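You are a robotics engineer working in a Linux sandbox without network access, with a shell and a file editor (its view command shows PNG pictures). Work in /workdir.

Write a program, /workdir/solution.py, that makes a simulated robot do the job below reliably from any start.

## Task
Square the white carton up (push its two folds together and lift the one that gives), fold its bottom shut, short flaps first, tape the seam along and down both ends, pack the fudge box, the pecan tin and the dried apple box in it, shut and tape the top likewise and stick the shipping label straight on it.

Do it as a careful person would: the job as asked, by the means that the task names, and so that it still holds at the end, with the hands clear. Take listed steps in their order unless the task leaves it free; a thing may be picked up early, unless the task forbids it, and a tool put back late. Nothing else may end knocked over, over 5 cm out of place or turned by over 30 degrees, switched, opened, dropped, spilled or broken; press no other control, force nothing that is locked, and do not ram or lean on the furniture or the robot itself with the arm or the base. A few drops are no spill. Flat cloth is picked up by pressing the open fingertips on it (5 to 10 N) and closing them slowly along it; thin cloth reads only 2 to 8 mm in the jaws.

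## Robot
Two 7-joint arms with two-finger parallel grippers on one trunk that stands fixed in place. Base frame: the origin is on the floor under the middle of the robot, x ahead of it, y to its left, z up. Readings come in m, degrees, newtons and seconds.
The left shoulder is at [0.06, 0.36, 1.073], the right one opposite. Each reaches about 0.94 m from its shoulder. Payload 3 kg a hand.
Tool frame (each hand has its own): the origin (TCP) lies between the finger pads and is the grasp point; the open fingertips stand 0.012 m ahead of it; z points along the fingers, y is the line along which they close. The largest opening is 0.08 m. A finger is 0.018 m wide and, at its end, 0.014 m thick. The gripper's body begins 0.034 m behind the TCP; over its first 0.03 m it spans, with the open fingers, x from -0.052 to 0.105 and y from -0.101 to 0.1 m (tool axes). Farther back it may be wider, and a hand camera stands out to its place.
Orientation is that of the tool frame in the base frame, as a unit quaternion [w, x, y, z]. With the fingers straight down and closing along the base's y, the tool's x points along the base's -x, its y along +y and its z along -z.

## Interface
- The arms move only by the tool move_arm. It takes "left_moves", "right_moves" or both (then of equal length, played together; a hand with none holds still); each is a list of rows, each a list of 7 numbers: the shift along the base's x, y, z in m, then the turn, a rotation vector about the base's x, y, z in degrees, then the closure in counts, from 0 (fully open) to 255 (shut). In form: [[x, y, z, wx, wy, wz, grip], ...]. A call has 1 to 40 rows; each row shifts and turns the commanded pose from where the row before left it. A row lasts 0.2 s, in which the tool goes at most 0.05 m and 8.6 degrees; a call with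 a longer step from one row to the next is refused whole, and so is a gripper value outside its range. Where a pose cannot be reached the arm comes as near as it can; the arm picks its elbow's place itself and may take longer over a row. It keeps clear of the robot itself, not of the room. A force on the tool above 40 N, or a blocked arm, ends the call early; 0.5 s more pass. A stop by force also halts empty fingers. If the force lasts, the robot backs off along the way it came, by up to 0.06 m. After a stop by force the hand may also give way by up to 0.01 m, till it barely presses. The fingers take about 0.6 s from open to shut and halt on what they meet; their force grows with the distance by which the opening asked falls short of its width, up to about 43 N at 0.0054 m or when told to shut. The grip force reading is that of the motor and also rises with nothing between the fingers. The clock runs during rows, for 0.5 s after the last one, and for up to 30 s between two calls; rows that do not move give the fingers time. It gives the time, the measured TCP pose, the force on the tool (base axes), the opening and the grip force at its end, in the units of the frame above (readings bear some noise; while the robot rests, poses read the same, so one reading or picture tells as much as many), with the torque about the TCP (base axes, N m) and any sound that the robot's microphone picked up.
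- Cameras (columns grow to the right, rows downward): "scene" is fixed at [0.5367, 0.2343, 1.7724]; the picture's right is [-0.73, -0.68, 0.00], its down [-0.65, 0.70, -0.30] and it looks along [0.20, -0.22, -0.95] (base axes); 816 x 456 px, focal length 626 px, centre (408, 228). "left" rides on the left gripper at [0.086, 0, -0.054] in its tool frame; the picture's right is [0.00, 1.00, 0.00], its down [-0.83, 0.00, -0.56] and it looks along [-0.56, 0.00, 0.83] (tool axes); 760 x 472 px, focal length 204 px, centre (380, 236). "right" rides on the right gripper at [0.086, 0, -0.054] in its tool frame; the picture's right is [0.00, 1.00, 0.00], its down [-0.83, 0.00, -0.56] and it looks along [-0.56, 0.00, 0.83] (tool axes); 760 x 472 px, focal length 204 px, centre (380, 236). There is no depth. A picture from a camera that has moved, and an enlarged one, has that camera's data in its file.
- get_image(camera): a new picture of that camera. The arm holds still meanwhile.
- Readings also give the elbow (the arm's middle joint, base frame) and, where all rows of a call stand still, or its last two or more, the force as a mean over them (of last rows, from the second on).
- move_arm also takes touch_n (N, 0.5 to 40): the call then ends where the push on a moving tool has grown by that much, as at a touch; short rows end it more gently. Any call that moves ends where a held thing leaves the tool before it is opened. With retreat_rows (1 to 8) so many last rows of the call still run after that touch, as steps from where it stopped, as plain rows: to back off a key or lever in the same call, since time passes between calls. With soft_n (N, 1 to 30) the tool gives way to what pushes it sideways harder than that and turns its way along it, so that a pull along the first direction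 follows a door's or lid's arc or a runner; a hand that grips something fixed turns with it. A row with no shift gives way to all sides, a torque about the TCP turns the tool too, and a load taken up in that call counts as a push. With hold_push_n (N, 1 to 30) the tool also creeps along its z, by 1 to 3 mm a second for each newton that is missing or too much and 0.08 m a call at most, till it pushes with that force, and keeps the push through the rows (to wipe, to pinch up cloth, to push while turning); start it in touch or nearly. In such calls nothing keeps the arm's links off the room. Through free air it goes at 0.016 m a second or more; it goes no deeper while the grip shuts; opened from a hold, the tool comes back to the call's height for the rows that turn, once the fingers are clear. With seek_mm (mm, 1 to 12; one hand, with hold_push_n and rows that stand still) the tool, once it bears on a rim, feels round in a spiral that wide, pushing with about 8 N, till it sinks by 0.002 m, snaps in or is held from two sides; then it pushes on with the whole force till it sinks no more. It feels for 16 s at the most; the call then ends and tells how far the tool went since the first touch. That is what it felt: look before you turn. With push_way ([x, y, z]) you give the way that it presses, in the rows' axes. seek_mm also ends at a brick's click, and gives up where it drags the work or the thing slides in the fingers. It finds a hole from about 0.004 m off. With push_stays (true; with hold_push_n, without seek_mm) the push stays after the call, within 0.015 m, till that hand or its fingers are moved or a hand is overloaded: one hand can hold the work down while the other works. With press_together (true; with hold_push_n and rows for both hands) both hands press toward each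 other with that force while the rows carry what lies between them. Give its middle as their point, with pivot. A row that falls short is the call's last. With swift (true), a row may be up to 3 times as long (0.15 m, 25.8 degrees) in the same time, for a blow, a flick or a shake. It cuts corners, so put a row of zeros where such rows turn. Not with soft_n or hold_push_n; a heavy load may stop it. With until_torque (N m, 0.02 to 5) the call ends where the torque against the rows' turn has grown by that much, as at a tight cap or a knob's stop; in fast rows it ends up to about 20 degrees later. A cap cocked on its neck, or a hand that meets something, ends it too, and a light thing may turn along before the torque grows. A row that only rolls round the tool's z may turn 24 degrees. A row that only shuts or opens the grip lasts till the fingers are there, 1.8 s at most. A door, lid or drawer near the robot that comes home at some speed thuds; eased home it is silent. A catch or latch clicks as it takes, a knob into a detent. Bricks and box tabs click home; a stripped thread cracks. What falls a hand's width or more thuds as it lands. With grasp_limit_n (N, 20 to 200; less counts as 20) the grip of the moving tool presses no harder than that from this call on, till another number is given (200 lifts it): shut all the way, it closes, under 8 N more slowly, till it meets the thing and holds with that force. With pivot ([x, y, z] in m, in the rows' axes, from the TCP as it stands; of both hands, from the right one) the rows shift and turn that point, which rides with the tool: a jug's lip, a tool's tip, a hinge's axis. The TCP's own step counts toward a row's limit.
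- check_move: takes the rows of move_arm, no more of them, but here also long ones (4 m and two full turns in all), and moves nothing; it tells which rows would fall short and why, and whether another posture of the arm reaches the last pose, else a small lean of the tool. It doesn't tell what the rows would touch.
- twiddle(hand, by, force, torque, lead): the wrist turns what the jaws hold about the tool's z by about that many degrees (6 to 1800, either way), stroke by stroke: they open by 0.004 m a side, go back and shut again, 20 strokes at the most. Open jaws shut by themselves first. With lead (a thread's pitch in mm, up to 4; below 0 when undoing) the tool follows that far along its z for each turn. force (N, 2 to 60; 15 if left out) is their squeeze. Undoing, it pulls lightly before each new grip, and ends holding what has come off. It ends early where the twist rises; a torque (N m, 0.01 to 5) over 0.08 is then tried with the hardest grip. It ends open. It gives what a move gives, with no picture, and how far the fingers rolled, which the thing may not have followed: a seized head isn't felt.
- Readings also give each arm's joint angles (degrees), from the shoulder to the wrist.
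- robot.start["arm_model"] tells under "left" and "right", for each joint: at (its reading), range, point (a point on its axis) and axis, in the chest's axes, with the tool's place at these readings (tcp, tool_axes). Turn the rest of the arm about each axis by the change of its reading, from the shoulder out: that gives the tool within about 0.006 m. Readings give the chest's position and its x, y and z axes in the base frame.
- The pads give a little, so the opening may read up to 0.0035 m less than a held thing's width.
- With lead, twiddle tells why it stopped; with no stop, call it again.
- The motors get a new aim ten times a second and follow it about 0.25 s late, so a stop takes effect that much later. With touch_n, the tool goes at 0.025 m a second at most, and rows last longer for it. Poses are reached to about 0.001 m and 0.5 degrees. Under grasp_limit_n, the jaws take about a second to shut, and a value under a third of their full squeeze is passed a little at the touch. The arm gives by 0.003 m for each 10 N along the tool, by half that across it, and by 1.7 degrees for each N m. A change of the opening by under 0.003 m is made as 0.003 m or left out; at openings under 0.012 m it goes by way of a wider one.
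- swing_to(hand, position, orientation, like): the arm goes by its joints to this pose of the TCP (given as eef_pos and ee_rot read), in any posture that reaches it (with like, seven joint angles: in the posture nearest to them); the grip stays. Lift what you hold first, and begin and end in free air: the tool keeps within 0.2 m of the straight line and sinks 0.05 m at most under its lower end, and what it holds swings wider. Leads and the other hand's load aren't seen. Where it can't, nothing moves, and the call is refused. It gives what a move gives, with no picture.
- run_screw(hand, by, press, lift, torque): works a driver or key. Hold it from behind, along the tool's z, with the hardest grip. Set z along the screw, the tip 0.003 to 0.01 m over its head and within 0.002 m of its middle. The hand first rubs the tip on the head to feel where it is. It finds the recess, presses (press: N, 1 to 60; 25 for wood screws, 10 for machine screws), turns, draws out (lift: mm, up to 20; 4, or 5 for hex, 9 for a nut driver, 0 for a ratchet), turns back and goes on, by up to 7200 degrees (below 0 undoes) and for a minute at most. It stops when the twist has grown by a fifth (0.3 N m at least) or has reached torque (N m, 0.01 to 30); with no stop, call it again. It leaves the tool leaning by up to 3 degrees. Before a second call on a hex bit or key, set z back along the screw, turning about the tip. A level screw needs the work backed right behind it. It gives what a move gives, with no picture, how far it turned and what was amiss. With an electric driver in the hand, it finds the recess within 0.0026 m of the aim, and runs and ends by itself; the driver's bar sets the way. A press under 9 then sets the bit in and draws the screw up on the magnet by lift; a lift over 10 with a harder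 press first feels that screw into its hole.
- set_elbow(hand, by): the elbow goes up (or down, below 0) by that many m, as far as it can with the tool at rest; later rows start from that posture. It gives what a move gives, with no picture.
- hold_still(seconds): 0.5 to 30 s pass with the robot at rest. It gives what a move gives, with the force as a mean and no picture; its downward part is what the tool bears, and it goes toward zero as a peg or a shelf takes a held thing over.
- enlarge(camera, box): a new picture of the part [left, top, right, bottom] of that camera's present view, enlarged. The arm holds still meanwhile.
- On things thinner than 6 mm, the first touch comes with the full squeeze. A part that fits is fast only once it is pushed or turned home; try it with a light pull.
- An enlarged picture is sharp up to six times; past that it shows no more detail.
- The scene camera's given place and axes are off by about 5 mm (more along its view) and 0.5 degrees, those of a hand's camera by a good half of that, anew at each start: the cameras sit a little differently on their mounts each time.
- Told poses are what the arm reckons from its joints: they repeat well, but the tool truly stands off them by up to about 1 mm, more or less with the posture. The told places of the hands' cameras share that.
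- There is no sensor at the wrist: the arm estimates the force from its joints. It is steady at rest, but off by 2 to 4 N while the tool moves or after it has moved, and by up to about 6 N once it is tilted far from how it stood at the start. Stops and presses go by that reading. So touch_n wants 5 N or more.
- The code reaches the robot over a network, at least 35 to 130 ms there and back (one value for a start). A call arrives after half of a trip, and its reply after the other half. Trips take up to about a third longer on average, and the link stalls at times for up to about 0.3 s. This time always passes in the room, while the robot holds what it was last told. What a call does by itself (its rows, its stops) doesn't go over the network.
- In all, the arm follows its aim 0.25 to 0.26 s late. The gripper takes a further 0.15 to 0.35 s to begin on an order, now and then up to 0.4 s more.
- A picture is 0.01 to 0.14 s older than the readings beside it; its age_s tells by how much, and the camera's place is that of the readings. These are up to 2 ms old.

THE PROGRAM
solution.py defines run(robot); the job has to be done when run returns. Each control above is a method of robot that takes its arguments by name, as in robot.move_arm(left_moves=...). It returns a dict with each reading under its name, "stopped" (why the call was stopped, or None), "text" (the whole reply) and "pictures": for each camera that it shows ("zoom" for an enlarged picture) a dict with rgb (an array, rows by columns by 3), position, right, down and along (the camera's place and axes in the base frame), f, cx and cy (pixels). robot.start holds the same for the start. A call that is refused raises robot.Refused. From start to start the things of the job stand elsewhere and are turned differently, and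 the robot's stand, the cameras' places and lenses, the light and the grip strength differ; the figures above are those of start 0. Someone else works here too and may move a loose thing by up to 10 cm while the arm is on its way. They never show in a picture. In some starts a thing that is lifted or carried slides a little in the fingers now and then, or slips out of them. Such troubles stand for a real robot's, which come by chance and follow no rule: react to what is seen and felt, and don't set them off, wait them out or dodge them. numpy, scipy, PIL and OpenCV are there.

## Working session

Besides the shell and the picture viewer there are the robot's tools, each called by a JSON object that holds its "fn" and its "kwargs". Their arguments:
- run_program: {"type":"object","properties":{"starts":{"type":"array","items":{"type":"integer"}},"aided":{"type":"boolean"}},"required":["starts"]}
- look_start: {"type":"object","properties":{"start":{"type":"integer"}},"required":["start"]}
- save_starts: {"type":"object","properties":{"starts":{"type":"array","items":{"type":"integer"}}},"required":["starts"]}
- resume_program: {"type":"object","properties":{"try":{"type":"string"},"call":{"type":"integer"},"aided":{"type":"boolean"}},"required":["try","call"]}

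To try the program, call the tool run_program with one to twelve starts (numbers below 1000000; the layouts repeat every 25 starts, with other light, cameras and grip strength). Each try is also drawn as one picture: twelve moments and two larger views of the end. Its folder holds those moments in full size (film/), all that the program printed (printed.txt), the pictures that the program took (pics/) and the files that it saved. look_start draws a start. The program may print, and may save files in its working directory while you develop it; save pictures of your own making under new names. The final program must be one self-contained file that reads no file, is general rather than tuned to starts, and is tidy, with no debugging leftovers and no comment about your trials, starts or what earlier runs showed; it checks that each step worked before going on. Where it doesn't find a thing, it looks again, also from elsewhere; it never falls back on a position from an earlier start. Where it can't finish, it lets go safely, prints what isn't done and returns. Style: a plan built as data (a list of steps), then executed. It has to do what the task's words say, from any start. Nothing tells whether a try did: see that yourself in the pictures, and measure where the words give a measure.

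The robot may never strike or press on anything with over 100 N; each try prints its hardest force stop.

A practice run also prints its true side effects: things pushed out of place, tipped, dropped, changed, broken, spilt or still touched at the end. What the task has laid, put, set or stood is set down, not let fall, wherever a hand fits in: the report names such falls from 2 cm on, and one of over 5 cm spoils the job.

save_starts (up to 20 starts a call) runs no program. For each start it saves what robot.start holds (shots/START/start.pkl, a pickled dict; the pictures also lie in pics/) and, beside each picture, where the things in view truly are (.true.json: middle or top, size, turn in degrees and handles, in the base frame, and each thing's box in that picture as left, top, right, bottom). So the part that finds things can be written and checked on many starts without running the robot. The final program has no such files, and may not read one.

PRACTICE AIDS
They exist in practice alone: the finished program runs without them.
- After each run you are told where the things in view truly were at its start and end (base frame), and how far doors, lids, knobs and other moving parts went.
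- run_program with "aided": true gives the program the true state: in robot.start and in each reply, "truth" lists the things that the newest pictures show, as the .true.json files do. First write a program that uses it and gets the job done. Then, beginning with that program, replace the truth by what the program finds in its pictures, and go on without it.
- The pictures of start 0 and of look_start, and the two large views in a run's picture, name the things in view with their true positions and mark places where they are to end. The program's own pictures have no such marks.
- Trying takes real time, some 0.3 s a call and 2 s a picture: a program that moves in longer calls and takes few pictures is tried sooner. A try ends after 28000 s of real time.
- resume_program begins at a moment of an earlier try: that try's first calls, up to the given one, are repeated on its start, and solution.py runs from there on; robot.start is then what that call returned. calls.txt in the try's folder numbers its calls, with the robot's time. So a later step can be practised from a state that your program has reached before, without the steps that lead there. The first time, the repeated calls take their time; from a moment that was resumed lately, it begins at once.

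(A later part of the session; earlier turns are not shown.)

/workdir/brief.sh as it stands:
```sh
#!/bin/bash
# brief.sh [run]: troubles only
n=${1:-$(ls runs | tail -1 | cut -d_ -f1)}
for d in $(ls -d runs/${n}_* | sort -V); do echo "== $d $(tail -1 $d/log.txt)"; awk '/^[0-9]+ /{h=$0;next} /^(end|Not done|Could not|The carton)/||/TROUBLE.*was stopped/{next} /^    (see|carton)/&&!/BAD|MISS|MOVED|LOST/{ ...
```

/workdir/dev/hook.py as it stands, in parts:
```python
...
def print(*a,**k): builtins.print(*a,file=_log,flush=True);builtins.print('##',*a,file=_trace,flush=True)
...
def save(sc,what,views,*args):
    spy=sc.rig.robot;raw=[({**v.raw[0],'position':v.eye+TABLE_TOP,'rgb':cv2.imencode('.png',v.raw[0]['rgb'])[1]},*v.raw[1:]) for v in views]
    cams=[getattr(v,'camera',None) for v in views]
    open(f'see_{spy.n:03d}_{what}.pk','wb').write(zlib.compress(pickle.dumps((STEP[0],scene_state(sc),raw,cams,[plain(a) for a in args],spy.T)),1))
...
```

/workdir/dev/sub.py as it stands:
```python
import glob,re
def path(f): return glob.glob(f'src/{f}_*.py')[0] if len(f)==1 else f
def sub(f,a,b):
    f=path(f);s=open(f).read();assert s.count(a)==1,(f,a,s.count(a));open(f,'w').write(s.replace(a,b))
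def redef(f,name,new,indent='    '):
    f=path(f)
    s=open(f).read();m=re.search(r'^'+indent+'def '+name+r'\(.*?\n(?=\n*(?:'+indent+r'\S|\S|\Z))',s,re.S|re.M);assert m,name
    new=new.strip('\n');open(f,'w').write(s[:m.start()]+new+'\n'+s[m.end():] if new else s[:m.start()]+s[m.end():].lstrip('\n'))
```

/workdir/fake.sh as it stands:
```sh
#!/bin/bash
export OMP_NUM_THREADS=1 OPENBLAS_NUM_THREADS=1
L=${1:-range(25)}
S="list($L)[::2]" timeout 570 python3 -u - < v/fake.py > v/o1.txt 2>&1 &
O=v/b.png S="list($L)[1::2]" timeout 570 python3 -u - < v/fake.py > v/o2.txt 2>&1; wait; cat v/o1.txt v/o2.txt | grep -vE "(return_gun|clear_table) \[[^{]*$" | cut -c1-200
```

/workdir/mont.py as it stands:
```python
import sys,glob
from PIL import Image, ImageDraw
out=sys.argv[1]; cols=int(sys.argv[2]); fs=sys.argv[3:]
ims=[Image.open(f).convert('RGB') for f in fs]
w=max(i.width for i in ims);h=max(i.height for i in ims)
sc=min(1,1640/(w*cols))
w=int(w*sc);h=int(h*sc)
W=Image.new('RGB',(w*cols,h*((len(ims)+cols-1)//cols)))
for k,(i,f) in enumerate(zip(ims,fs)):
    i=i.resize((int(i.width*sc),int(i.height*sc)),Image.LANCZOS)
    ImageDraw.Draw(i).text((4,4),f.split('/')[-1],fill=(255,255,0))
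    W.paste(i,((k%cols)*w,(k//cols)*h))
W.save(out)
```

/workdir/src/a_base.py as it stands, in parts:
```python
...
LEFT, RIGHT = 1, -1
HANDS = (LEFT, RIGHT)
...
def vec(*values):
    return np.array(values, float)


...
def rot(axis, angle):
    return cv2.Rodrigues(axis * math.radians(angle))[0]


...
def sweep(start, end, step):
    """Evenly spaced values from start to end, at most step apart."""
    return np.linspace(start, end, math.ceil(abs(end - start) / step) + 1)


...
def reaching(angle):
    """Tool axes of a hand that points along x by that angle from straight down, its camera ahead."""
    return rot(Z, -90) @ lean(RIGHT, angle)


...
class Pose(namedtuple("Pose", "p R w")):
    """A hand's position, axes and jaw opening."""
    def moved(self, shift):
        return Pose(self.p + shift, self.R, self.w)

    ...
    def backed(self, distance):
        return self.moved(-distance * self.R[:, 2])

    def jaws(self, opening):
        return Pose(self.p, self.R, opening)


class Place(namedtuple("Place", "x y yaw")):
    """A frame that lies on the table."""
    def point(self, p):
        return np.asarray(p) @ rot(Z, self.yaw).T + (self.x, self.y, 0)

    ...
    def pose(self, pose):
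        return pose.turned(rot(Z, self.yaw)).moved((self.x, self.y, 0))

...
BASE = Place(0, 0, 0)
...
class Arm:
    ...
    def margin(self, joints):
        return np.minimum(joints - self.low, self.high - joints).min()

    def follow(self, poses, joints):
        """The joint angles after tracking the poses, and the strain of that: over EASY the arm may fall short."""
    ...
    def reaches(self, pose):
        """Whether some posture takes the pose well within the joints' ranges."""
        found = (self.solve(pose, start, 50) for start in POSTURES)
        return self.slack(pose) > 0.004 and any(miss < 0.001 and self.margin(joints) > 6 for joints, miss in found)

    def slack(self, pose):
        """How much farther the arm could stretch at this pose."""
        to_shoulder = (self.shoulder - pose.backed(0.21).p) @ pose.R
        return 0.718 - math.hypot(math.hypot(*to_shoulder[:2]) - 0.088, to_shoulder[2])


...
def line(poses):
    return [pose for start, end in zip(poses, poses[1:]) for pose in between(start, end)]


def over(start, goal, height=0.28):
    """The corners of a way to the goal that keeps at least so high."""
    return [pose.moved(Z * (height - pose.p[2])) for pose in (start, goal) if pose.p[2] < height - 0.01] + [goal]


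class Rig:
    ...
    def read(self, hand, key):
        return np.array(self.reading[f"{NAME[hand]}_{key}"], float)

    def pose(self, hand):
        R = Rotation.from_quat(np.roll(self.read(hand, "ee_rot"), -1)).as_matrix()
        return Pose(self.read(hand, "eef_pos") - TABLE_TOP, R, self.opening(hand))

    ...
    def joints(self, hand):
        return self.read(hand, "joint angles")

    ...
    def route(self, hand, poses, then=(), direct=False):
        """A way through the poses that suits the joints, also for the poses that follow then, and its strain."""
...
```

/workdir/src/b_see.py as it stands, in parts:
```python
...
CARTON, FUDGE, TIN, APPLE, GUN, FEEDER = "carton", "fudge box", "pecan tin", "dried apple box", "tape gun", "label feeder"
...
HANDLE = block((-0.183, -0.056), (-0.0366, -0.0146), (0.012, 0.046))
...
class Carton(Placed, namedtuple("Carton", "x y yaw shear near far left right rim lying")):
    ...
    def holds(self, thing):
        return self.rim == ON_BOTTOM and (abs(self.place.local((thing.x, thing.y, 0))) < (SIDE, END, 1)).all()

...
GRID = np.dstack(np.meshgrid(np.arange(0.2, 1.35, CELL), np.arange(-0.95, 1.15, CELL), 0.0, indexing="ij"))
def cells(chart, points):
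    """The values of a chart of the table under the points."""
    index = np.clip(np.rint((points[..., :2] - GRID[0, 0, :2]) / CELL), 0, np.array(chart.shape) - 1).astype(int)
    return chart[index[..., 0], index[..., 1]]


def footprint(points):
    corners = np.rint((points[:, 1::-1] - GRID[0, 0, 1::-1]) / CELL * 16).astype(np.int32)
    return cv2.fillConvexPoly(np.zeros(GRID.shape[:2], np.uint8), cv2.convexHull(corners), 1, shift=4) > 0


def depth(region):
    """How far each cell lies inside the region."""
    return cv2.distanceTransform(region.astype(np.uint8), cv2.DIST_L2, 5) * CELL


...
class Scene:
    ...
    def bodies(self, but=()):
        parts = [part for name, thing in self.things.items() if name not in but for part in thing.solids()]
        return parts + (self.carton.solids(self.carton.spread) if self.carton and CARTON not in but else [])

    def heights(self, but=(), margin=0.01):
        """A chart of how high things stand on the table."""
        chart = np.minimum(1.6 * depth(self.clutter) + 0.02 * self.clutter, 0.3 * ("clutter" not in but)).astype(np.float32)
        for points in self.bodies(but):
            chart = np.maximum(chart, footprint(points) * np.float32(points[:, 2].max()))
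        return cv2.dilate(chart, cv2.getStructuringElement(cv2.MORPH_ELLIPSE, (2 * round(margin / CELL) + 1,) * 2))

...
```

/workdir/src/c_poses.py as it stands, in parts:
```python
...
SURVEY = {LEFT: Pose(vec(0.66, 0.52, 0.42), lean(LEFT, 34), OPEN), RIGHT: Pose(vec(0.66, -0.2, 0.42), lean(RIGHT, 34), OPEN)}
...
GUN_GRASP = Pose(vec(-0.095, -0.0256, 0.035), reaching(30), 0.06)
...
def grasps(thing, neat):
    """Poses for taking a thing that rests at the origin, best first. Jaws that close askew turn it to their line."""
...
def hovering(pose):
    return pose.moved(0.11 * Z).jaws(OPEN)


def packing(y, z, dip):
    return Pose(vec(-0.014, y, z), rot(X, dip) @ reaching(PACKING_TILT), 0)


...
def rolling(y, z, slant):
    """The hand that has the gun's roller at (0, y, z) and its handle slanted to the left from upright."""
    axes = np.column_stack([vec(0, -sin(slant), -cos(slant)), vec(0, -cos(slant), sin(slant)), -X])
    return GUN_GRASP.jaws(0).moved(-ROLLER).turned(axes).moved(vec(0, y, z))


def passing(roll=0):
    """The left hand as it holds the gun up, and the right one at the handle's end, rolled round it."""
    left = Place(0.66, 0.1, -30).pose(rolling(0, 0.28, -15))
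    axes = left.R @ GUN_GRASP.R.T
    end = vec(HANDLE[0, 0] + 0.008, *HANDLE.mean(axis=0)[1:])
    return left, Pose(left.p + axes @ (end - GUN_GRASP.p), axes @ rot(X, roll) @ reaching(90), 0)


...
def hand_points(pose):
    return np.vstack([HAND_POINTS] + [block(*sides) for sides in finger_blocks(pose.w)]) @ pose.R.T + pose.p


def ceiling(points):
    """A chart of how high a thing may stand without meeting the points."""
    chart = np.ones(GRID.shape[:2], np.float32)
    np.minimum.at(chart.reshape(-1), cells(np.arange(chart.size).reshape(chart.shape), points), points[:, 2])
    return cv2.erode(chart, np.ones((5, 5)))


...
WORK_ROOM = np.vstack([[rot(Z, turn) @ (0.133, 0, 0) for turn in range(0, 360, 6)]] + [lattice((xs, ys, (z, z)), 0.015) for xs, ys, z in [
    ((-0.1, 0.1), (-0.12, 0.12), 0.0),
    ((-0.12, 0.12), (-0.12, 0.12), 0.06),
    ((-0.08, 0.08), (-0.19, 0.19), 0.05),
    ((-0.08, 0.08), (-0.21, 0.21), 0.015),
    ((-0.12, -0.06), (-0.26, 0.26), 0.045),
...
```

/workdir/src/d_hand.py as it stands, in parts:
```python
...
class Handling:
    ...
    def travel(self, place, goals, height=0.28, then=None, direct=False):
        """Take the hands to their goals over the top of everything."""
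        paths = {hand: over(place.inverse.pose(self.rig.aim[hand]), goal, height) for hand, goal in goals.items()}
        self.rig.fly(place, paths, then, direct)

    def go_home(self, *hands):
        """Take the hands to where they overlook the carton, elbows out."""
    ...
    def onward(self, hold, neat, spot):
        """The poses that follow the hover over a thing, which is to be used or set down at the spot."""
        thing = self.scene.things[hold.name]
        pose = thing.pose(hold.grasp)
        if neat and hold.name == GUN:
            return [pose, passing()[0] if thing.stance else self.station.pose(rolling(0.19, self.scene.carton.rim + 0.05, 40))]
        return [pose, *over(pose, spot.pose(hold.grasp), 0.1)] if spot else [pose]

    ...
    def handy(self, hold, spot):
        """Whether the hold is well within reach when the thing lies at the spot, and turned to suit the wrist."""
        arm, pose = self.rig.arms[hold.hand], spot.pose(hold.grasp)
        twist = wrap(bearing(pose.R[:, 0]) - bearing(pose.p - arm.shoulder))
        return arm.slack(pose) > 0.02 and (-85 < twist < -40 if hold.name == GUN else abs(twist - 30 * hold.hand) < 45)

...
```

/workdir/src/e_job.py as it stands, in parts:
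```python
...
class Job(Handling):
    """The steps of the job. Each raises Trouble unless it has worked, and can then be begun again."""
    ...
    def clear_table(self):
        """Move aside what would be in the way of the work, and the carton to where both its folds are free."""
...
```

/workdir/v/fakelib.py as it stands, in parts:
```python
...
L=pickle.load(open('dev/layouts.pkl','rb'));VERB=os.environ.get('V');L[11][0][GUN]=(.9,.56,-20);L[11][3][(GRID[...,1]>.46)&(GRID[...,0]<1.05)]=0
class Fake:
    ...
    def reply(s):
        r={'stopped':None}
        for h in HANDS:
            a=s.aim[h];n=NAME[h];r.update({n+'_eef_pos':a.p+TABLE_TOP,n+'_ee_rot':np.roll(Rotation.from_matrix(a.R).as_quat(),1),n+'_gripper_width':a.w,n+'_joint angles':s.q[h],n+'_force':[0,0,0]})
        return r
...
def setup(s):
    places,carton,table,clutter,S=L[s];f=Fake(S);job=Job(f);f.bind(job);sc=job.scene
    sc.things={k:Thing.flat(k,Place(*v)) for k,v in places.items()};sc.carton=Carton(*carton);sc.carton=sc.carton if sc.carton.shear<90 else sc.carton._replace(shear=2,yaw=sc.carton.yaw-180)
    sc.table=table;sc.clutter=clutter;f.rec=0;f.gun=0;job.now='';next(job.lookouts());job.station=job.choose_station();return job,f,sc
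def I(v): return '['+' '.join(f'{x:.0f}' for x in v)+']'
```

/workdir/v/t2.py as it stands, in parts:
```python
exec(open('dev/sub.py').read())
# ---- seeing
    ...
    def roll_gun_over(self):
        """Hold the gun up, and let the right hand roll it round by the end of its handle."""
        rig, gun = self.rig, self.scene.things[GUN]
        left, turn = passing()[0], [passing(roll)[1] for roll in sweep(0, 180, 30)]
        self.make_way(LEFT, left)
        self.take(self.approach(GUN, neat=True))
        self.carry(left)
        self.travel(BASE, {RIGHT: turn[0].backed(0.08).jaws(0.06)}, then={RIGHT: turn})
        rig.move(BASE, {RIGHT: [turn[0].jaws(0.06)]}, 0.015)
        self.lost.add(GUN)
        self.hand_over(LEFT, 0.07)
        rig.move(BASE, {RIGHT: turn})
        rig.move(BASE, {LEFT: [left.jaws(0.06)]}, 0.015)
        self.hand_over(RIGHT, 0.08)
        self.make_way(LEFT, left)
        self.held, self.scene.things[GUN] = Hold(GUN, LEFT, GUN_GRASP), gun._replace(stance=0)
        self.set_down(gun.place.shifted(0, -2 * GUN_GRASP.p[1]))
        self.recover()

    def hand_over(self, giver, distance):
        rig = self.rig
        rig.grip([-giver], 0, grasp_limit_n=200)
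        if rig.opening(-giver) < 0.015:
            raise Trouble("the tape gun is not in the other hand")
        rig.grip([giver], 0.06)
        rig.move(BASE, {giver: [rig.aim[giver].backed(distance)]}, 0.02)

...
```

```bash
cd /workdir && cat > v/t1.py <<'E'
exec(open('v/fakelib.py').read())
job,f,sc=setup(4);rig=job.rig;job.go_home(*HANDS);res=[]
ql=[rig.arms[1].follow(line([rig.aim[1],Place(*p).pose(GUN_GRASP)]),rig.joints(1))[0] for p in [(.8,.5,-50),(.75,.65,-30)]];pl=[Place(*p).pose(GUN_GRASP) for p in [(.8,.5,-50),(.75,.65,-30)]]
job.travel(BASE,{-1:SURVEY[-1].moved((-.15,-.2,0))})
for x,y,yaw,sl in product((.52,.6),(-.15,-.05,.05),(-60,-45,-30,-15,0),(20,0,-20,-40)):
    left=Place(x,y,yaw).pose(rolling(0,.27,sl));axes=left.R@GUN_GRASP.R.T;end=vec(HANDLE[0,0]+.008,*HANDLE.mean(axis=0)[1:])
    Ls=[rig.arms[1].follow(line([p,left,left.backed(.07),left]),q) for p,q in zip(pl,ql)];sl_=max(l[1] for l in Ls)
    if sl_>1: continue
    for a,b in((0,180),(0,-180),(180,0),(-180,0)):
        T=[Pose(left.p+axes@(end-GUN_GRASP.p),axes@rot(X,r)@reaching(90),0) for r in sweep(a,b,30)]
        P,st=rig.route(-1,[T[0].backed(.08)],T);q=rig.arms[-1].follow(P+T[:1],rig.joints(-1))[0];q2=rig.arms[-1].follow(line(T),q)[0]
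        res.append((round(st+sl_,1),-round(min(rig.arms[-1].margin(q),rig.arms[-1].margin(q2),*[rig.arms[1].margin(l[0]) for l in Ls])),x,y,yaw,sl,a,b,I(Ls[0][0]),I(q),I(q2),round(rig.arms[-1].slack(T[0].backed(.08)),3),left.p,left.R[:,2],T[0].R[:,2]))
for r in sorted(res,key=lambda r:r[:2])[:14]: print(*r)
E
timeout 500 python3 - < v/t1.py
```

```text
163.6 0 0.52 -0.15 -45 20 -180 0 [-37 13 87 121 19 -4 -10] [26 48 35 8 -39 145 -109] [25 48 48 8 -51 146 72] -0.061 [ 0.543 -0.118  0.476] [ 0.491 -0.733 -0.47 ] [-0.242 -0.242 -0.94 ]
313.7 -3 0.6 -0.15 -30 20 -180 0 [33 10 8 112 -4 -4 25] [25 50 47 11 -55 140 -123] [25 49 44 12 -52 140 57] -0.097 [ 0.614 -0.113  0.476] [ 0.664 -0.581 -0.47 ] [-0.171 -0.296 -0.94 ]
326.4 -11 0.6 -0.15 -45 20 0 -180 [-17 22 64 109 6 1 -5] [-6 34 59 55 -31 125 88] [17 49 49 19 -46 140 -101] -0.114 [ 0.623 -0.118  0.476] [ 0.491 -0.733 -0.47 ] [-0.242 -0.242 -0.94 ]
344.3 0 0.6 -0.15 -30 20 0 -180 [33 10 8 112 -4 -4 25] [28 50 28 8 -40 139 54] [25 50 45 12 -53 140 -123] -0.097 [ 0.614 -0.113  0.476] [ 0.664 -0.581 -0.47 ] [-0.171 -0.296 -0.94 ]
345.3 0 0.52 -0.15 -45 20 0 -180 [-37 13 87 121 19 -4 -10] [-153 -55 -26 8 -160 151 70] [-155 -54 -50 8 -133 150 -108] -0.061 [ 0.543 -0.118  0.476] [ 0.491 -0.733 -0.47 ] [-0.242 -0.242 -0.94 ]
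379.0 -2 0.52 -0.05 -45 20 0 -180 [-75 23 118 134 16 -2 -16] [-153 -80 -11 50 -160 166 88] [-153 -80 -11 50 -160 166 -92] -0.103 [ 0.543 -0.018  0.476] [ 0.491 -0.733 -0.47 ] [-0.242 -0.242 -0.94 ]
384.8 0 0.52 -0.05 -45 20 -180 0 [-75 23 118 134 16 -2 -16] [34 51 46 8 -44 144 -95] [34 51 49 8 -47 144 85] -0.103 [ 0.543 -0.018  0.476] [ 0.491 -0.733 -0.47 ] [-0.242 -0.242 -0.94 ]
388.7 -25 0.6 -0.15 -45 20 -180 0 [-17 22 64 109 6 1 -5] [15 40 43 33 -37 134 -102] [-3 33 57 54 -31 126 88] -0.114 [ 0.623 -0.118  0.476] [ 0.491 -0.733 -0.47 ] [-0.242 -0.242 -0.94 ]
417.8 0 0.52 -0.15 -45 20 180 0 [-37 13 87 121 19 -4 -10] [26 48 35 8 -39 145 -109] [-2 86 135 59 -68 163 -207] -0.061 [ 0.543 -0.118  0.476] [ 0.491 -0.733 -0.47 ] [-0.242 -0.242 -0.94 ]
458.8 0 0.52 0.05 -45 20 0 -180 [-94 34 129 142 18 3 -25] [41 57 32 8 -30 143 96] [50 62 23 8 -31 148 -94] -0.153 [0.543 0.082 0.476] [ 0.491 -0.733 -0.47 ] [-0.242 -0.242 -0.94 ]
501.6 0 0.52 -0.05 -45 20 180 0 [-75 23 118 134 16 -2 -16] [34 51 47 8 -46 144 -95] [4 82 136 65 -73 156 -207] -0.103 [ 0.543 -0.018  0.476] [ 0.491 -0.733 -0.47 ] [-0.242 -0.242 -0.94 ]
545.5 0 0.52 0.05 -45 20 180 0 [-94 34 129 142 18 3 -25] [48 58 19 8 -27 145 -95] [11 83 138 31 -82 151 -207] -0.153 [0.543 0.082 0.476] [ 0.491 -0.733 -0.47 ] [-0.242 -0.242 -0.94 ]
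572.5 0 0.6 -0.05 -45 20 0 -180 [-52 25 92 121 11 2 -17] [35 65 0 8 -8 149 73] [57 42 -54 46 23 125 -127] -0.154 [ 0.623 -0.018  0.476] [ 0.491 -0.733 -0.47 ] [-0.242 -0.242 -0.94 ]
601.5 0 0.6 0.05 -30 20 0 -180 [-88 20 119 134 13 -4 -9] [50 57 35 8 -54 141 65] [43 49 -15 34 5 136 -117] -0.194 [0.614 0.087 0.476] [ 0.664 -0.581 -0.47 ] [-0.171 -0.296 -0.94 ]
```

```bash
cd /workdir && sed -i 's/product((.52,.6),(-.15,-.05,.05),(-60,-45,-30,-15,0),(20,0,-20,-40))/product((.62,.68),(-.15,-.05),(-60,-45,-30,-15,0),(10,0,-15))/; s/rolling(0,.27,sl)/rolling(0,.11,sl)/; s/backed(.08)/backed(.045)/g' v/t1.py && timeout 500 python3 - < v/t1.py | cut -c1-170; W=150 ./brief.sh 061 | grep -v "^    carton" | head -90
```

```text
0.9 -16 0.68 -0.15 -30 10 0 -180 [46 33 -4 100 22 -15 -4] [-12 36 51 69 -31 97 65] [-21 49 76 67 -50 105 -108] 0.022 [ 0.676 -0.145  0.32 ] [ 0.707 -0.508 -0.492] [-0.087
0.9 -16 0.68 -0.15 -30 10 -180 0 [46 33 -4 100 22 -15 -4] [-12 36 51 69 -31 96 -116] [4 29 25 69 -17 93 58] 0.022 [ 0.676 -0.145  0.32 ] [ 0.707 -0.508 -0.492] [-0.087 -0
27.0 -10 0.68 -0.05 -30 10 -180 0 [15 26 23 115 15 -21 -11] [17 43 26 45 -22 103 -116] [28 41 2 46 -6 101 59] -0.017 [ 0.676 -0.045  0.32 ] [ 0.707 -0.508 -0.492] [-0.087
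27.1 -10 0.68 -0.05 -30 10 0 -180 [15 26 23 115 15 -21 -11] [15 44 30 45 -25 104 65] [7 49 51 44 -40 107 -110] -0.017 [ 0.676 -0.045  0.32 ] [ 0.707 -0.508 -0.492] [-0.08
690.3 0 0.68 -0.15 -30 10 180 0 [46 33 -4 100 22 -15 -4] [-12 36 51 69 -31 96 -116] [-22 89 127 69 -65 152 -207] 0.022 [ 0.676 -0.145  0.32 ] [ 0.707 -0.508 -0.492] [-0.0
690.6 0 0.68 -0.05 -30 10 180 0 [15 26 23 115 15 -21 -11] [-162 -97 -43 70 94 177 117] [-126 -76 64 41 91 124 37] -0.017 [ 0.676 -0.045  0.32 ] [ 0.707 -0.508 -0.492] [-0
768.7 0 0.68 -0.15 -30 10 0 180 [46 33 -4 100 22 -15 -4] [-12 36 51 69 -31 97 65] [33 97 -161 71 77 172 117] 0.022 [ 0.676 -0.145  0.32 ] [ 0.707 -0.508 -0.492] [-0.087 -
878.8 0 0.68 -0.05 -30 10 0 180 [15 26 23 115 15 -21 -11] [15 44 30 45 -25 104 65] [55 93 -127 57 64 160 117] -0.017 [ 0.676 -0.045  0.32 ] [ 0.707 -0.508 -0.492] [-0.087
== runs/061_start0 end @315 557s
13 pack the fudge box @219 409s
   ! 225 425s mo travel:1122<carry:1294 |r p[603 -310 217] w37.4 F[-0 0 -1] q[-36 7 42 134 -20 32 -133] stopped in row 5 (right hand): the held thing 
    see 238 fudge box MISSED BAD  LOST? c[ 0.601 -0.306  0.758] size[0.1   0.052 0.036]
    see 241 fudge box [2 1 0]  [0. 0. 0. 0.] LOST? c[ 0.601 -0.306  0.758] size[0.1   0.052 0.036]
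15 pack the dried apple box @274 511s
   ! 280 526s mo travel:1122<carry:1294 |r p[669 -60 238] w35.2 F[0 0 1] q[-20 42 60 96 -46 64 -88] stopped in row 17 (right hand): the held thing lef
    see 293 dried apple box [-2 -2 2]  [ 0.006  0.    -8.75   0.   ] MOVED [-26 349] -77 LOST? c[ 0.667 -0.091  0.76 ] size[0.05  0.085 0.04 ]
15 pack the dried apple box @296 545s
   TROUBLE 296 Trouble("the dried apple box can't be reached")
15 pack the dried apple box @303 549s
   TROUBLE 303 Trouble("the dried apple box can't be reached")
15 pack the dried apple box @310 553s
   TROUBLE 310 Trouble("the dried apple box can't be reached")
== runs/061_start4 end @427 806s
== runs/061_start6 end @345 626s
6 tape one half of the bottom @123 262s
   TROUBLE 168 Trouble('the tape has not stuck')
6 tape one half of the bottom @175 348s
   ! 208 413s mo travel:1122<carry:1294 |l p[675 632 178] w0.0 F[0 0 -2] q[-64 36 40 106 11 38 95] stopped in row 4 (left hand): the held thing left t
    see 221 tape gun MISSED BAD  MOVED [-63 -167] -30 LOST? c[0.658 0.505 0.786] size[0.307 0.125 0.058]
    see 224 tape gun MISSED BAD  MOVED [-63 -167] -30 LOST? c[0.658 0.505 0.786] size[0.307 0.125 0.058]
    see 227 tape gun MISSED BAD  MOVED [-63 -167] -30 LOST? c[0.658 0.505 0.786] size[0.307 0.125 0.058]
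    see 230 tape gun [-238 -62 -175] BAD [-0.003 11.375  0.     0.   ] MOVED [-63 -167] -30 LOST? c[0.658 0.505 0.786] size[0.307 0.125 0.058]
6 tape one half of the bottom @233 436s
    see 241 tape gun MISSED BAD  MOVED [163 -184] 175 LOST? c[0.658 0.505 0.786] size[0.307 0.125 0.058]
    see 243 tape gun MISSED BAD  LOST? c[0.658 0.505 0.786] size[0.307 0.125 0.058]
   TROUBLE 261 Trouble('the left hand fell short of its aim')
6 tape one half of the bottom @278 511s
    see 280 tape gun MISSED BAD  LOST? c[0.66  0.497 0.786] size[0.307 0.125 0.058]
    see 295 tape gun MISSED BAD  LOST? c[0.705 0.607 0.786] size[0.307 0.125 0.058]
   TROUBLE 340 Trouble('the tape has not stuck')
== runs/061_start10 end @493 935s
14 pack the pecan tin @234 440s
   TROUBLE 238 Trouble('the pecan tin is not in the hand')
    see 253 pecan tin [3 3 0]  [0. 0. 0. 0.] MOVED [-53 -41] 0 LOST? c[ 0.749 -0.436  0.771] size[0.056 0.056 0.062]
15 pack the dried apple box @271 511s
   ! 277 525s mo travel:1122<carry:1294 |r p[630 -183 234] w43.2 F[1 -3 -1] q[-34 23 55 115 -26 52 -77] stopped in row 17 (right hand): the held thing
    see 290 dried apple box [3 0 -1]  [0. 0. 0. 0.] MOVED [27 290] -81 LOST? c[ 0.618 -0.2    0.76 ] size[0.05  0.085 0.04 ]
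15 pack the dried apple box @293 542s
    see 314 dried apple box MISSED BAD  LOST? c[0.662 0.018 0.803] size[0.05  0.085 0.04 ]
== runs/061_start11 end @112 257s
2 square the carton up @41 100s
   TROUBLE 45 Trouble('the left hand fell short of its aim')
2 square the carton up @69 156s
   TROUBLE 74 Trouble('the left hand fell short of its aim')
2 square the carton up @87 196s
   TROUBLE 90 Trouble('the left hand fell short of its aim')
2 square the carton up @102 231s
   TROUBLE 105 Trouble('the left hand fell short of its aim')
== runs/061_start15 end @416 796s
4 fold the bottom's short flaps @63 138s
19 turn the carton round again @350 657s
   TROUBLE 362 Trouble('the carton has not turned round')
19 turn the carton round again @369 692s
   TROUBLE 372 Trouble('the right hand fell short of its aim')
19 turn the carton round again @384 721s
   TROUBLE 387 Trouble('the right hand fell short of its aim')
19 turn the carton round again @398 756s
   TROUBLE 411 Trouble('the carton has not turned round')
== runs/061_start18 end @265 458s
0 find the things @0 0s
6 tape one half of the bottom @102 208s
   ! 115 232s mo travel:1122<carry:1294 |l p[616 661 146] w0.0 F[0 0 2] q[-59 28 30 120 27 22 99] stopped in row 4 (left hand): the held thing left th
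    see 132 tape gun [1 -1 0]  [0. 0. 0. 0.] LOST? c[0.65  0.695 0.769] size[0.307 0.125 0.058]
6 tape one half of the bottom @135 250s
   TROUBLE 187 Trouble('the tape has not stuck')
6 tape one half of the bottom @194 348s
   TROUBLE 239 Trouble('the tape has not stuck')
6 tape one half of the bottom @246 431s
   ! 257 450s mo travel:1122<carry:1294 |l p[643 630 196] w0.0 F[-1 1 2] q[-56 25 28 114 26 37 90] stopped in row 5 (left hand): the held thing left t
== runs/061_start23 end @166 278s
6 tape one half of the bottom @96 184s
   ! 132 253s mo tape_half:1669 |l p[698 482 413] w0.0 F[-0 -2 -1] q[-42 2 26 115 58 41 -3] stopped in row 7 (left hand): the held thing left the tool
6 tape one half of the bottom @147 266s
   TROUBLE 147 Trouble("the tape gun can't be reached")
6 tape one half of the bottom @154 270s
   TROUBLE 154 Trouble("the tape gun can't be reached")
6 tape one half of the bottom @161 274s
   TROUBLE 161 Trouble("the tape gun can't be reached")
03:03:47
```

```bash
cd /workdir && python3 - <<'E'
exec(open('dev/sub.py').read())
sub('c','Place(0.66, 0.1, -30).pose(rolling(0, 0.28, -15))','Place(0.67, -0.18, -30).pose(rolling(0, 0.11, 10))')
sub('d','sweep(0, 180, 30)]','sweep(0, -180, 30)]')
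sub('d','turn[0].backed(0.08).jaws(0.06)','turn[0].backed(0.045).jaws(0.06)')
sub('d','self.hand_over(RIGHT, 0.08)','self.hand_over(RIGHT, 0.045)')
sub('v/fakelib.py',"n+'_force':[0,0,0]","n+'_mean force':[0,0,0]")
E
./fake.sh
```

```text
0 station [0.675 0.125 0.   ] D 0.783
   t 723 10 swings 1l 3l 6l 7l 8l 18l 20l
2 station [0.615 0.17  0.   ] D 0.767
   1 clear_table EXC Trouble("the dried apple box can't be reached")
   t 16 2 swings
4 station [0.67 0.13 0.  ] D 0.782
   t 774 10 swings 1l 1r 2l 3l 6l 7r 10l 14r 18l 19l 20l 22l
6 station [0.655 0.16  0.   ] D 0.79
   t 788 12 swings 1l 14r 18l 19l 20l
8 station [0.67 0.13 0.  ] D 0.782
   18 tape_half ['tape '] 
   t 787 13 swings 1l 1r 3l 6l 7r 8l 14r 18l 20l
10 station [0.68  0.105 5.   ] D 0.775
   6 tape_half  {'jumpl': [36.996, '[-30 1 37 124 162 9 -132]', 'roll_tape:19<tape_half:8'], 'missl': [0.003, '[-30 1 37 124 162 9 -132] 0.345', 'roll_tape:19<tape_half:8']}
   t 752 11 swings 1l 3l 6l 8l 10l 15r 18l 20l 21r
12 station [ 0.68  0.12 -5.  ] D 0.784
   t 694 9 swings 1l 3l 7r 12l 15r 18l 19l 20l
14 station [0.63  0.095 0.   ] D 0.729
   t 738 11 swings 1l 2l 3l 6l 10l 15r 18l 21r
16 station [0.65  0.165 0.   ] D 0.79
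   t 777 11 swings 1l 10l 15r 18l
18 station [0.66  0.185 5.   ] D 0.811
   3 stand_up  {'missl': [0.349, '[-58 49 76 97 162 -31 -86] 0.280', 'stand_up:11'], 'jumpl': [38.893, '[-44 52 65 90 162 -31 -74]', 'stand_up:11']}
   t 756 12 swings 1l 2l 3l 6l 18l 19l 20l 23l
20 station [  0.625   0.31  -10.   ] D 0.876
   12 spread_long_flaps  {'missl': [0.012, '[-30 88 48 27 16 113 99] -0.008', 'spread_long_flaps:14']}
   13 pack EXC Trouble("the fudge box can't be reached")
   t 497 15 swings 1l 2r 11r
22 station [0.62  0.195 0.   ] D 0.788
   t 763 10 swings 1l 1r 3l 8l 18l 19l 20l
24 station [0.66 0.14 0.  ] D 0.781
   18 tape_half ['tape '] 
   t 770 12 swings 1l 1r 3l 6l 7l 7r 8l 15r 18l 19l 20l
1 station [0.68 0.12 0.  ] D 0.784
   t 675 10 swings 1l 1r 3l 6l 8l 10l 18l 20l
3 station [0.655 0.13  0.   ] D 0.771
   t 776 12 swings 1l 1r 2l 3l 6l 7r 14r 18l 20l
5 station [0.67  0.115 0.   ] D 0.773
   15 pack  {'jumpr': [38.943, '[-107 -9 103 133 28 40 110]', 'approach:8<pack:6']}
   t 780 10 swings 1l 1r 3l 6l 7r 15r 18l 20l
7 station [0.645 0.185 5.   ] D 0.8
   t 763 12 swings 1l 2l 3l 7r 15r 18l 20l
9 station [0.67 0.13 0.  ] D 0.782
   t 711 10 swings 1l 1r 3l 6l 7r 14r 18l 20l
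11 station [0.69 0.14 0.  ] D 0.804
   t 747 11 swings 1l 3l 7l 15r 19l
13 station [0.68 0.18 0.  ] D 0.822
   t 771 11 swings 1l 2l 18l 19l 20l
15 station [ 0.67  0.13 -5.  ] D 0.782
   t 839 12 swings 1l 3l 7r 10l 18l 19l 20l 21r 23l
17 station [0.595 0.22  0.   ] D 0.789
   t 721 11 swings 1l 3l 18l 19r
19 station [0.67 0.13 0.  ] D 0.782
   t 834 13 swings 1l 2l 3l 7r 18l 20l
21 station [ 0.67  0.13 -5.  ] D 0.782
   t 784 12 swings 1l 1r 10l 15r 18l 19l 20l 23l
23 station [0.685 0.1   5.   ] D 0.776
   6 tape_half  {'missl': [0.003, '[-127 0 142 114 162 1 -120] 0.315', 'roll_tape:10<tape_half:8'], 'jumpl': [49.211, '[-89 -6 106 112 162 0 -113]', 'roll_tape:10<tape_half:8']}
   8 tape_half  {'missl': [0.003, '[-127 0 142 114 162 1 -120] 0.315', 'roll_tape:10<tape_half:8'], 'jumpl': [49.211, '[-89 -6 106 112 162 0 -113]', 'roll_tape:10<tape_half:8']}
   21 lay_label  {'jumpr': [48.453, '[-42 -1 55 145 -10 -6 -16]', 'lay_label:10']}
   t 782 12 swings 1l 1r 2l 5r 6l 8l 10l 15r 18l 20l 21r
```

```bash
cd /workdir && python3 - <<'E'
exec(open('v/fakelib.py').read())
for s in (2,20,18,23):
    print(s,{k:np.round(v,3).tolist() for k,v in L[s][0].items()},np.round(L[s][1][:3],3))
import glob
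print(glob.glob('shots/2/pics/*'),glob.glob('shots/20/pics/*'))
E
python3 mont.py v/a.png 2 shots/2/pics/000_scene.png shots/20/pics/000_scene.png
```

```text
2 {'fudge box': [0.629, -0.02, -164.0], 'pecan tin': [0.693, -0.165, 56.0], 'dried apple box': [0.901, -0.071, 101.0], 'label feeder': [0.82, 0.047, 26.0], 'tape gun': [0.634, 0.636, -2.25]} [ 0.593  0.312 22.   ]
20 {'fudge box': [0.625, 0.081, 106.0], 'pecan tin': [0.804, -0.048, 113.0], 'dried apple box': [0.689, -0.113, 168.0], 'label feeder': [0.749, 0.098, -11.0], 'tape gun': [0.795, 0.704, -17.0]} [ 0.633  0.374 21.   ]
18 {'fudge box': [0.859, -0.114, -53.0], 'pecan tin': [0.763, 0.104, -73.0], 'dried apple box': [0.74, -0.175, 204.0], 'label feeder': [0.896, 0.067, 12.0], 'tape gun': [0.684, 0.685, 12.0]} [0.658 0.344 8.   ]
23 {'fudge box': [0.533, -0.323, -120.0], 'pecan tin': [0.549, -0.19, 29.0], 'dried apple box': [0.662, -0.412, 198.0], 'label feeder': [0.695, -0.249, -13.0], 'tape gun': [0.853, 0.321, -18.0]} [  0.686   0.021 -16.   ]
['shots/2/pics/000_scene.png', 'shots/2/pics/000_left.json', 'shots/2/pics/000_left.png', 'shots/2/pics/000_scene.json', 'shots/2/pics/000_scene.true.json', 'shots/2/pics/000_right.true.json', 'shots/2/pics/000_right.png', 'shots/2/pics/000_left.true.json', 'shots/2/pics/000_right.json'] ['shots/20/pics/000_scene.png', 'shots/20/pics/000_left.json', 'shots/20/pics/000_left.png', 'shots/20/pics/000_scene.json', 'shots/20/pics/000_scene.true.json', 'shots/20/pics/000_right.true.json', 'shots/20/pics/000_right.png', 'shots/20/pics/000_left.true.json', 'shots/20/pics/000_right.json']
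```

View /workdir/v/a.png

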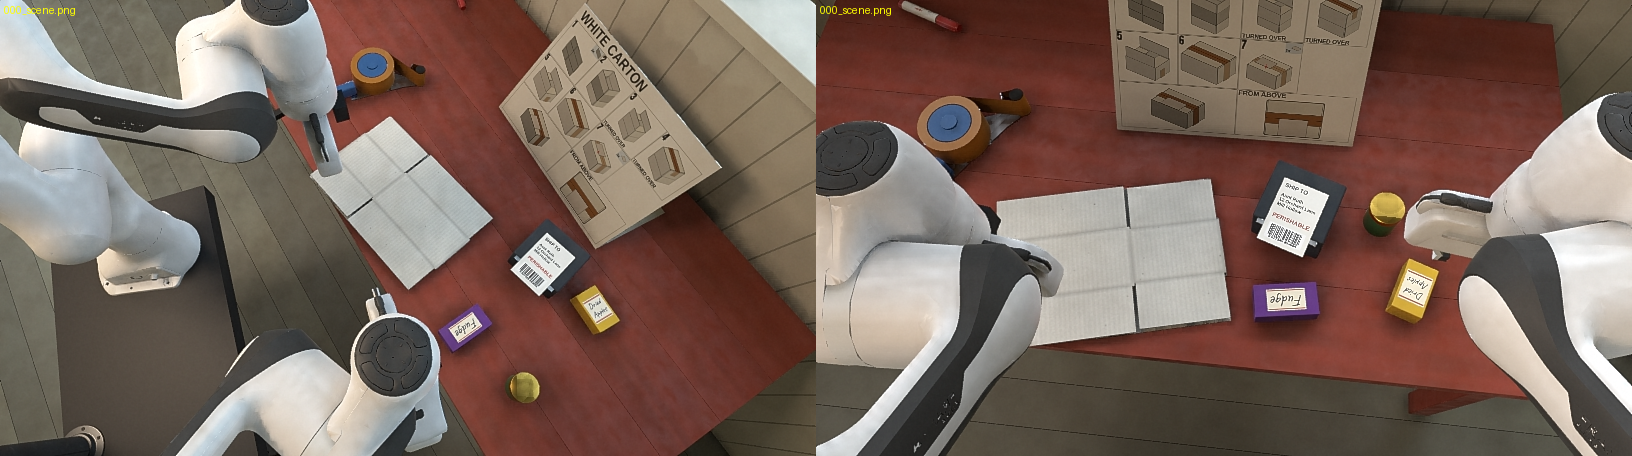

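```bash
cd /workdir && cat > v/t2.py <<'E'
exec(open('v/fakelib.py').read())
job,f,sc=setup(2);rig=job.rig;job.go_home(*HANDS);t=sc.things[APPLE];chart=sc.heights(but=[APPLE],margin=.005);arm=rig.arms[-1]
R=[]
for g in grasps(t,False):
    p=t.pose(g);pts=hand_points(p);cl=(pts[:,2]-cells(chart,pts)).min()
    if arm.slack(p)>0: R.append((round(arm.slack(p),3),round(cl,3),arm.reaches(p),p.R[:,2].round(2).tolist(),g.w,pts[(pts[:,2]-cells(chart,pts)).argmin()].round(3).tolist()))
print(len(R));[print(*r) for r in sorted(R,key=lambda r:-r[1])[:12]]
H=list(job.holds(t,False));print(len(H))
for h in H[:10]:
    then=job.onward(h,False,None);print(h.hand,rig.route(h.hand,over(rig.aim[h.hand],hovering(then[0])),then)[1],arm.slack(then[0]),arm.slack(then[0].moved(.25*Z)))
E
python3 - < v/t2.py
```

```text
10
0.0 0.001 False [0.46, 0.5, -0.73] 0.08 [0.862, -0.075, 0.001]
0.0 -0.004 False [0.62, -0.04, -0.78] 0.08 [0.871, -0.111, -0.004]
0.002 -0.004 False [0.56, 0.27, -0.78] 0.08 [0.862, -0.063, -0.004]
0.004 -0.004 True [0.56, 0.27, -0.78] 0.08 [0.865, -0.08, -0.004]
0.005 -0.005 True [0.56, 0.47, -0.68] 0.08 [0.863, -0.059, -0.005]
0.003 -0.005 False [0.56, 0.47, -0.68] 0.08 [0.86, -0.042, -0.005]
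0.007 -0.005 True [0.56, 0.47, -0.68] 0.08 [0.867, -0.077, -0.005]
0.004 -0.01 False [0.53, 0.64, -0.56] 0.08 [0.8, -0.085, -0.01]
0.002 -0.01 False [0.53, 0.64, -0.56] 0.08 [0.797, -0.067, -0.01]
0.005 -0.01 True [0.53, 0.64, -0.56] 0.08 [0.803, -0.102, -0.01]
0
```

```bash
cd /workdir && cat > v/t2.py <<'E'
exec(open('v/fakelib.py').read())
job,f,sc=setup(20);rig=job.rig
_t=Job.transfer
def tr(s,name,*a,**k):
    was=sc.things[name];_t(s,name,*a,**k);print('transfer',name,np.array(was[:3]),np.array(sc.things[name][:3]),[ (h.hand,job.handy(h,sc.things[name].place)) for h in job.holds(sc.things[name],True)][:4])
Job.transfer=tr
job.now='clear_table';job.clear_table();print(sc.carton)
for y in (-.05,0,.05):
  for dip in(0,20): print(y,dip,[round(rig.arms[h].slack(job.station.pose(packing(y,z,dip))),3) for h in HANDS for z in (.06,.2)])
im=np.zeros(GRID.shape,np.uint8);im[sc.table]=(90,30,30);im[sc.clutter]=(120,120,60);im[ceiling(job.station.point(WORK_ROOM))<.05]+=np.uint8(40)
for b in sc.bodies(): m=footprint(b);im[m&(depth(m)<.008)]=255
Image.fromarray(im[30:190,70:360][::-1,::-1]).resize((870,480),0).save('v/a.png')
E
python3 - < v/t2.py
```

```text
transfer pecan tin [  0.804  -0.048 113.   ] [  0.62  -0.21 113.  ] [(1, True), (1, True), (1, True), (1, True)]
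transfer fudge box [  0.625   0.081 106.   ] [ 0.62 -0.01 16.  ] [(1, True), (1, False)]
Carton(x=np.float64(0.6330448650182255), y=np.float64(0.41425034220729695), yaw=-10.0, shear=2, near=0, far=0, left=0, right=0, rim=0.176, lying=True)
-0.05 0 [0.288, 0.293, -0.003, -0.002]
-0.05 20 [0.282, 0.29, 0.045, 0.055]
0 0 [0.285, 0.291, -0.047, -0.046]
0 20 [0.286, 0.294, 0.003, 0.011]
0.05 0 [0.278, 0.283, -0.092, -0.091]
0.05 20 [0.284, 0.293, -0.041, -0.033]
```

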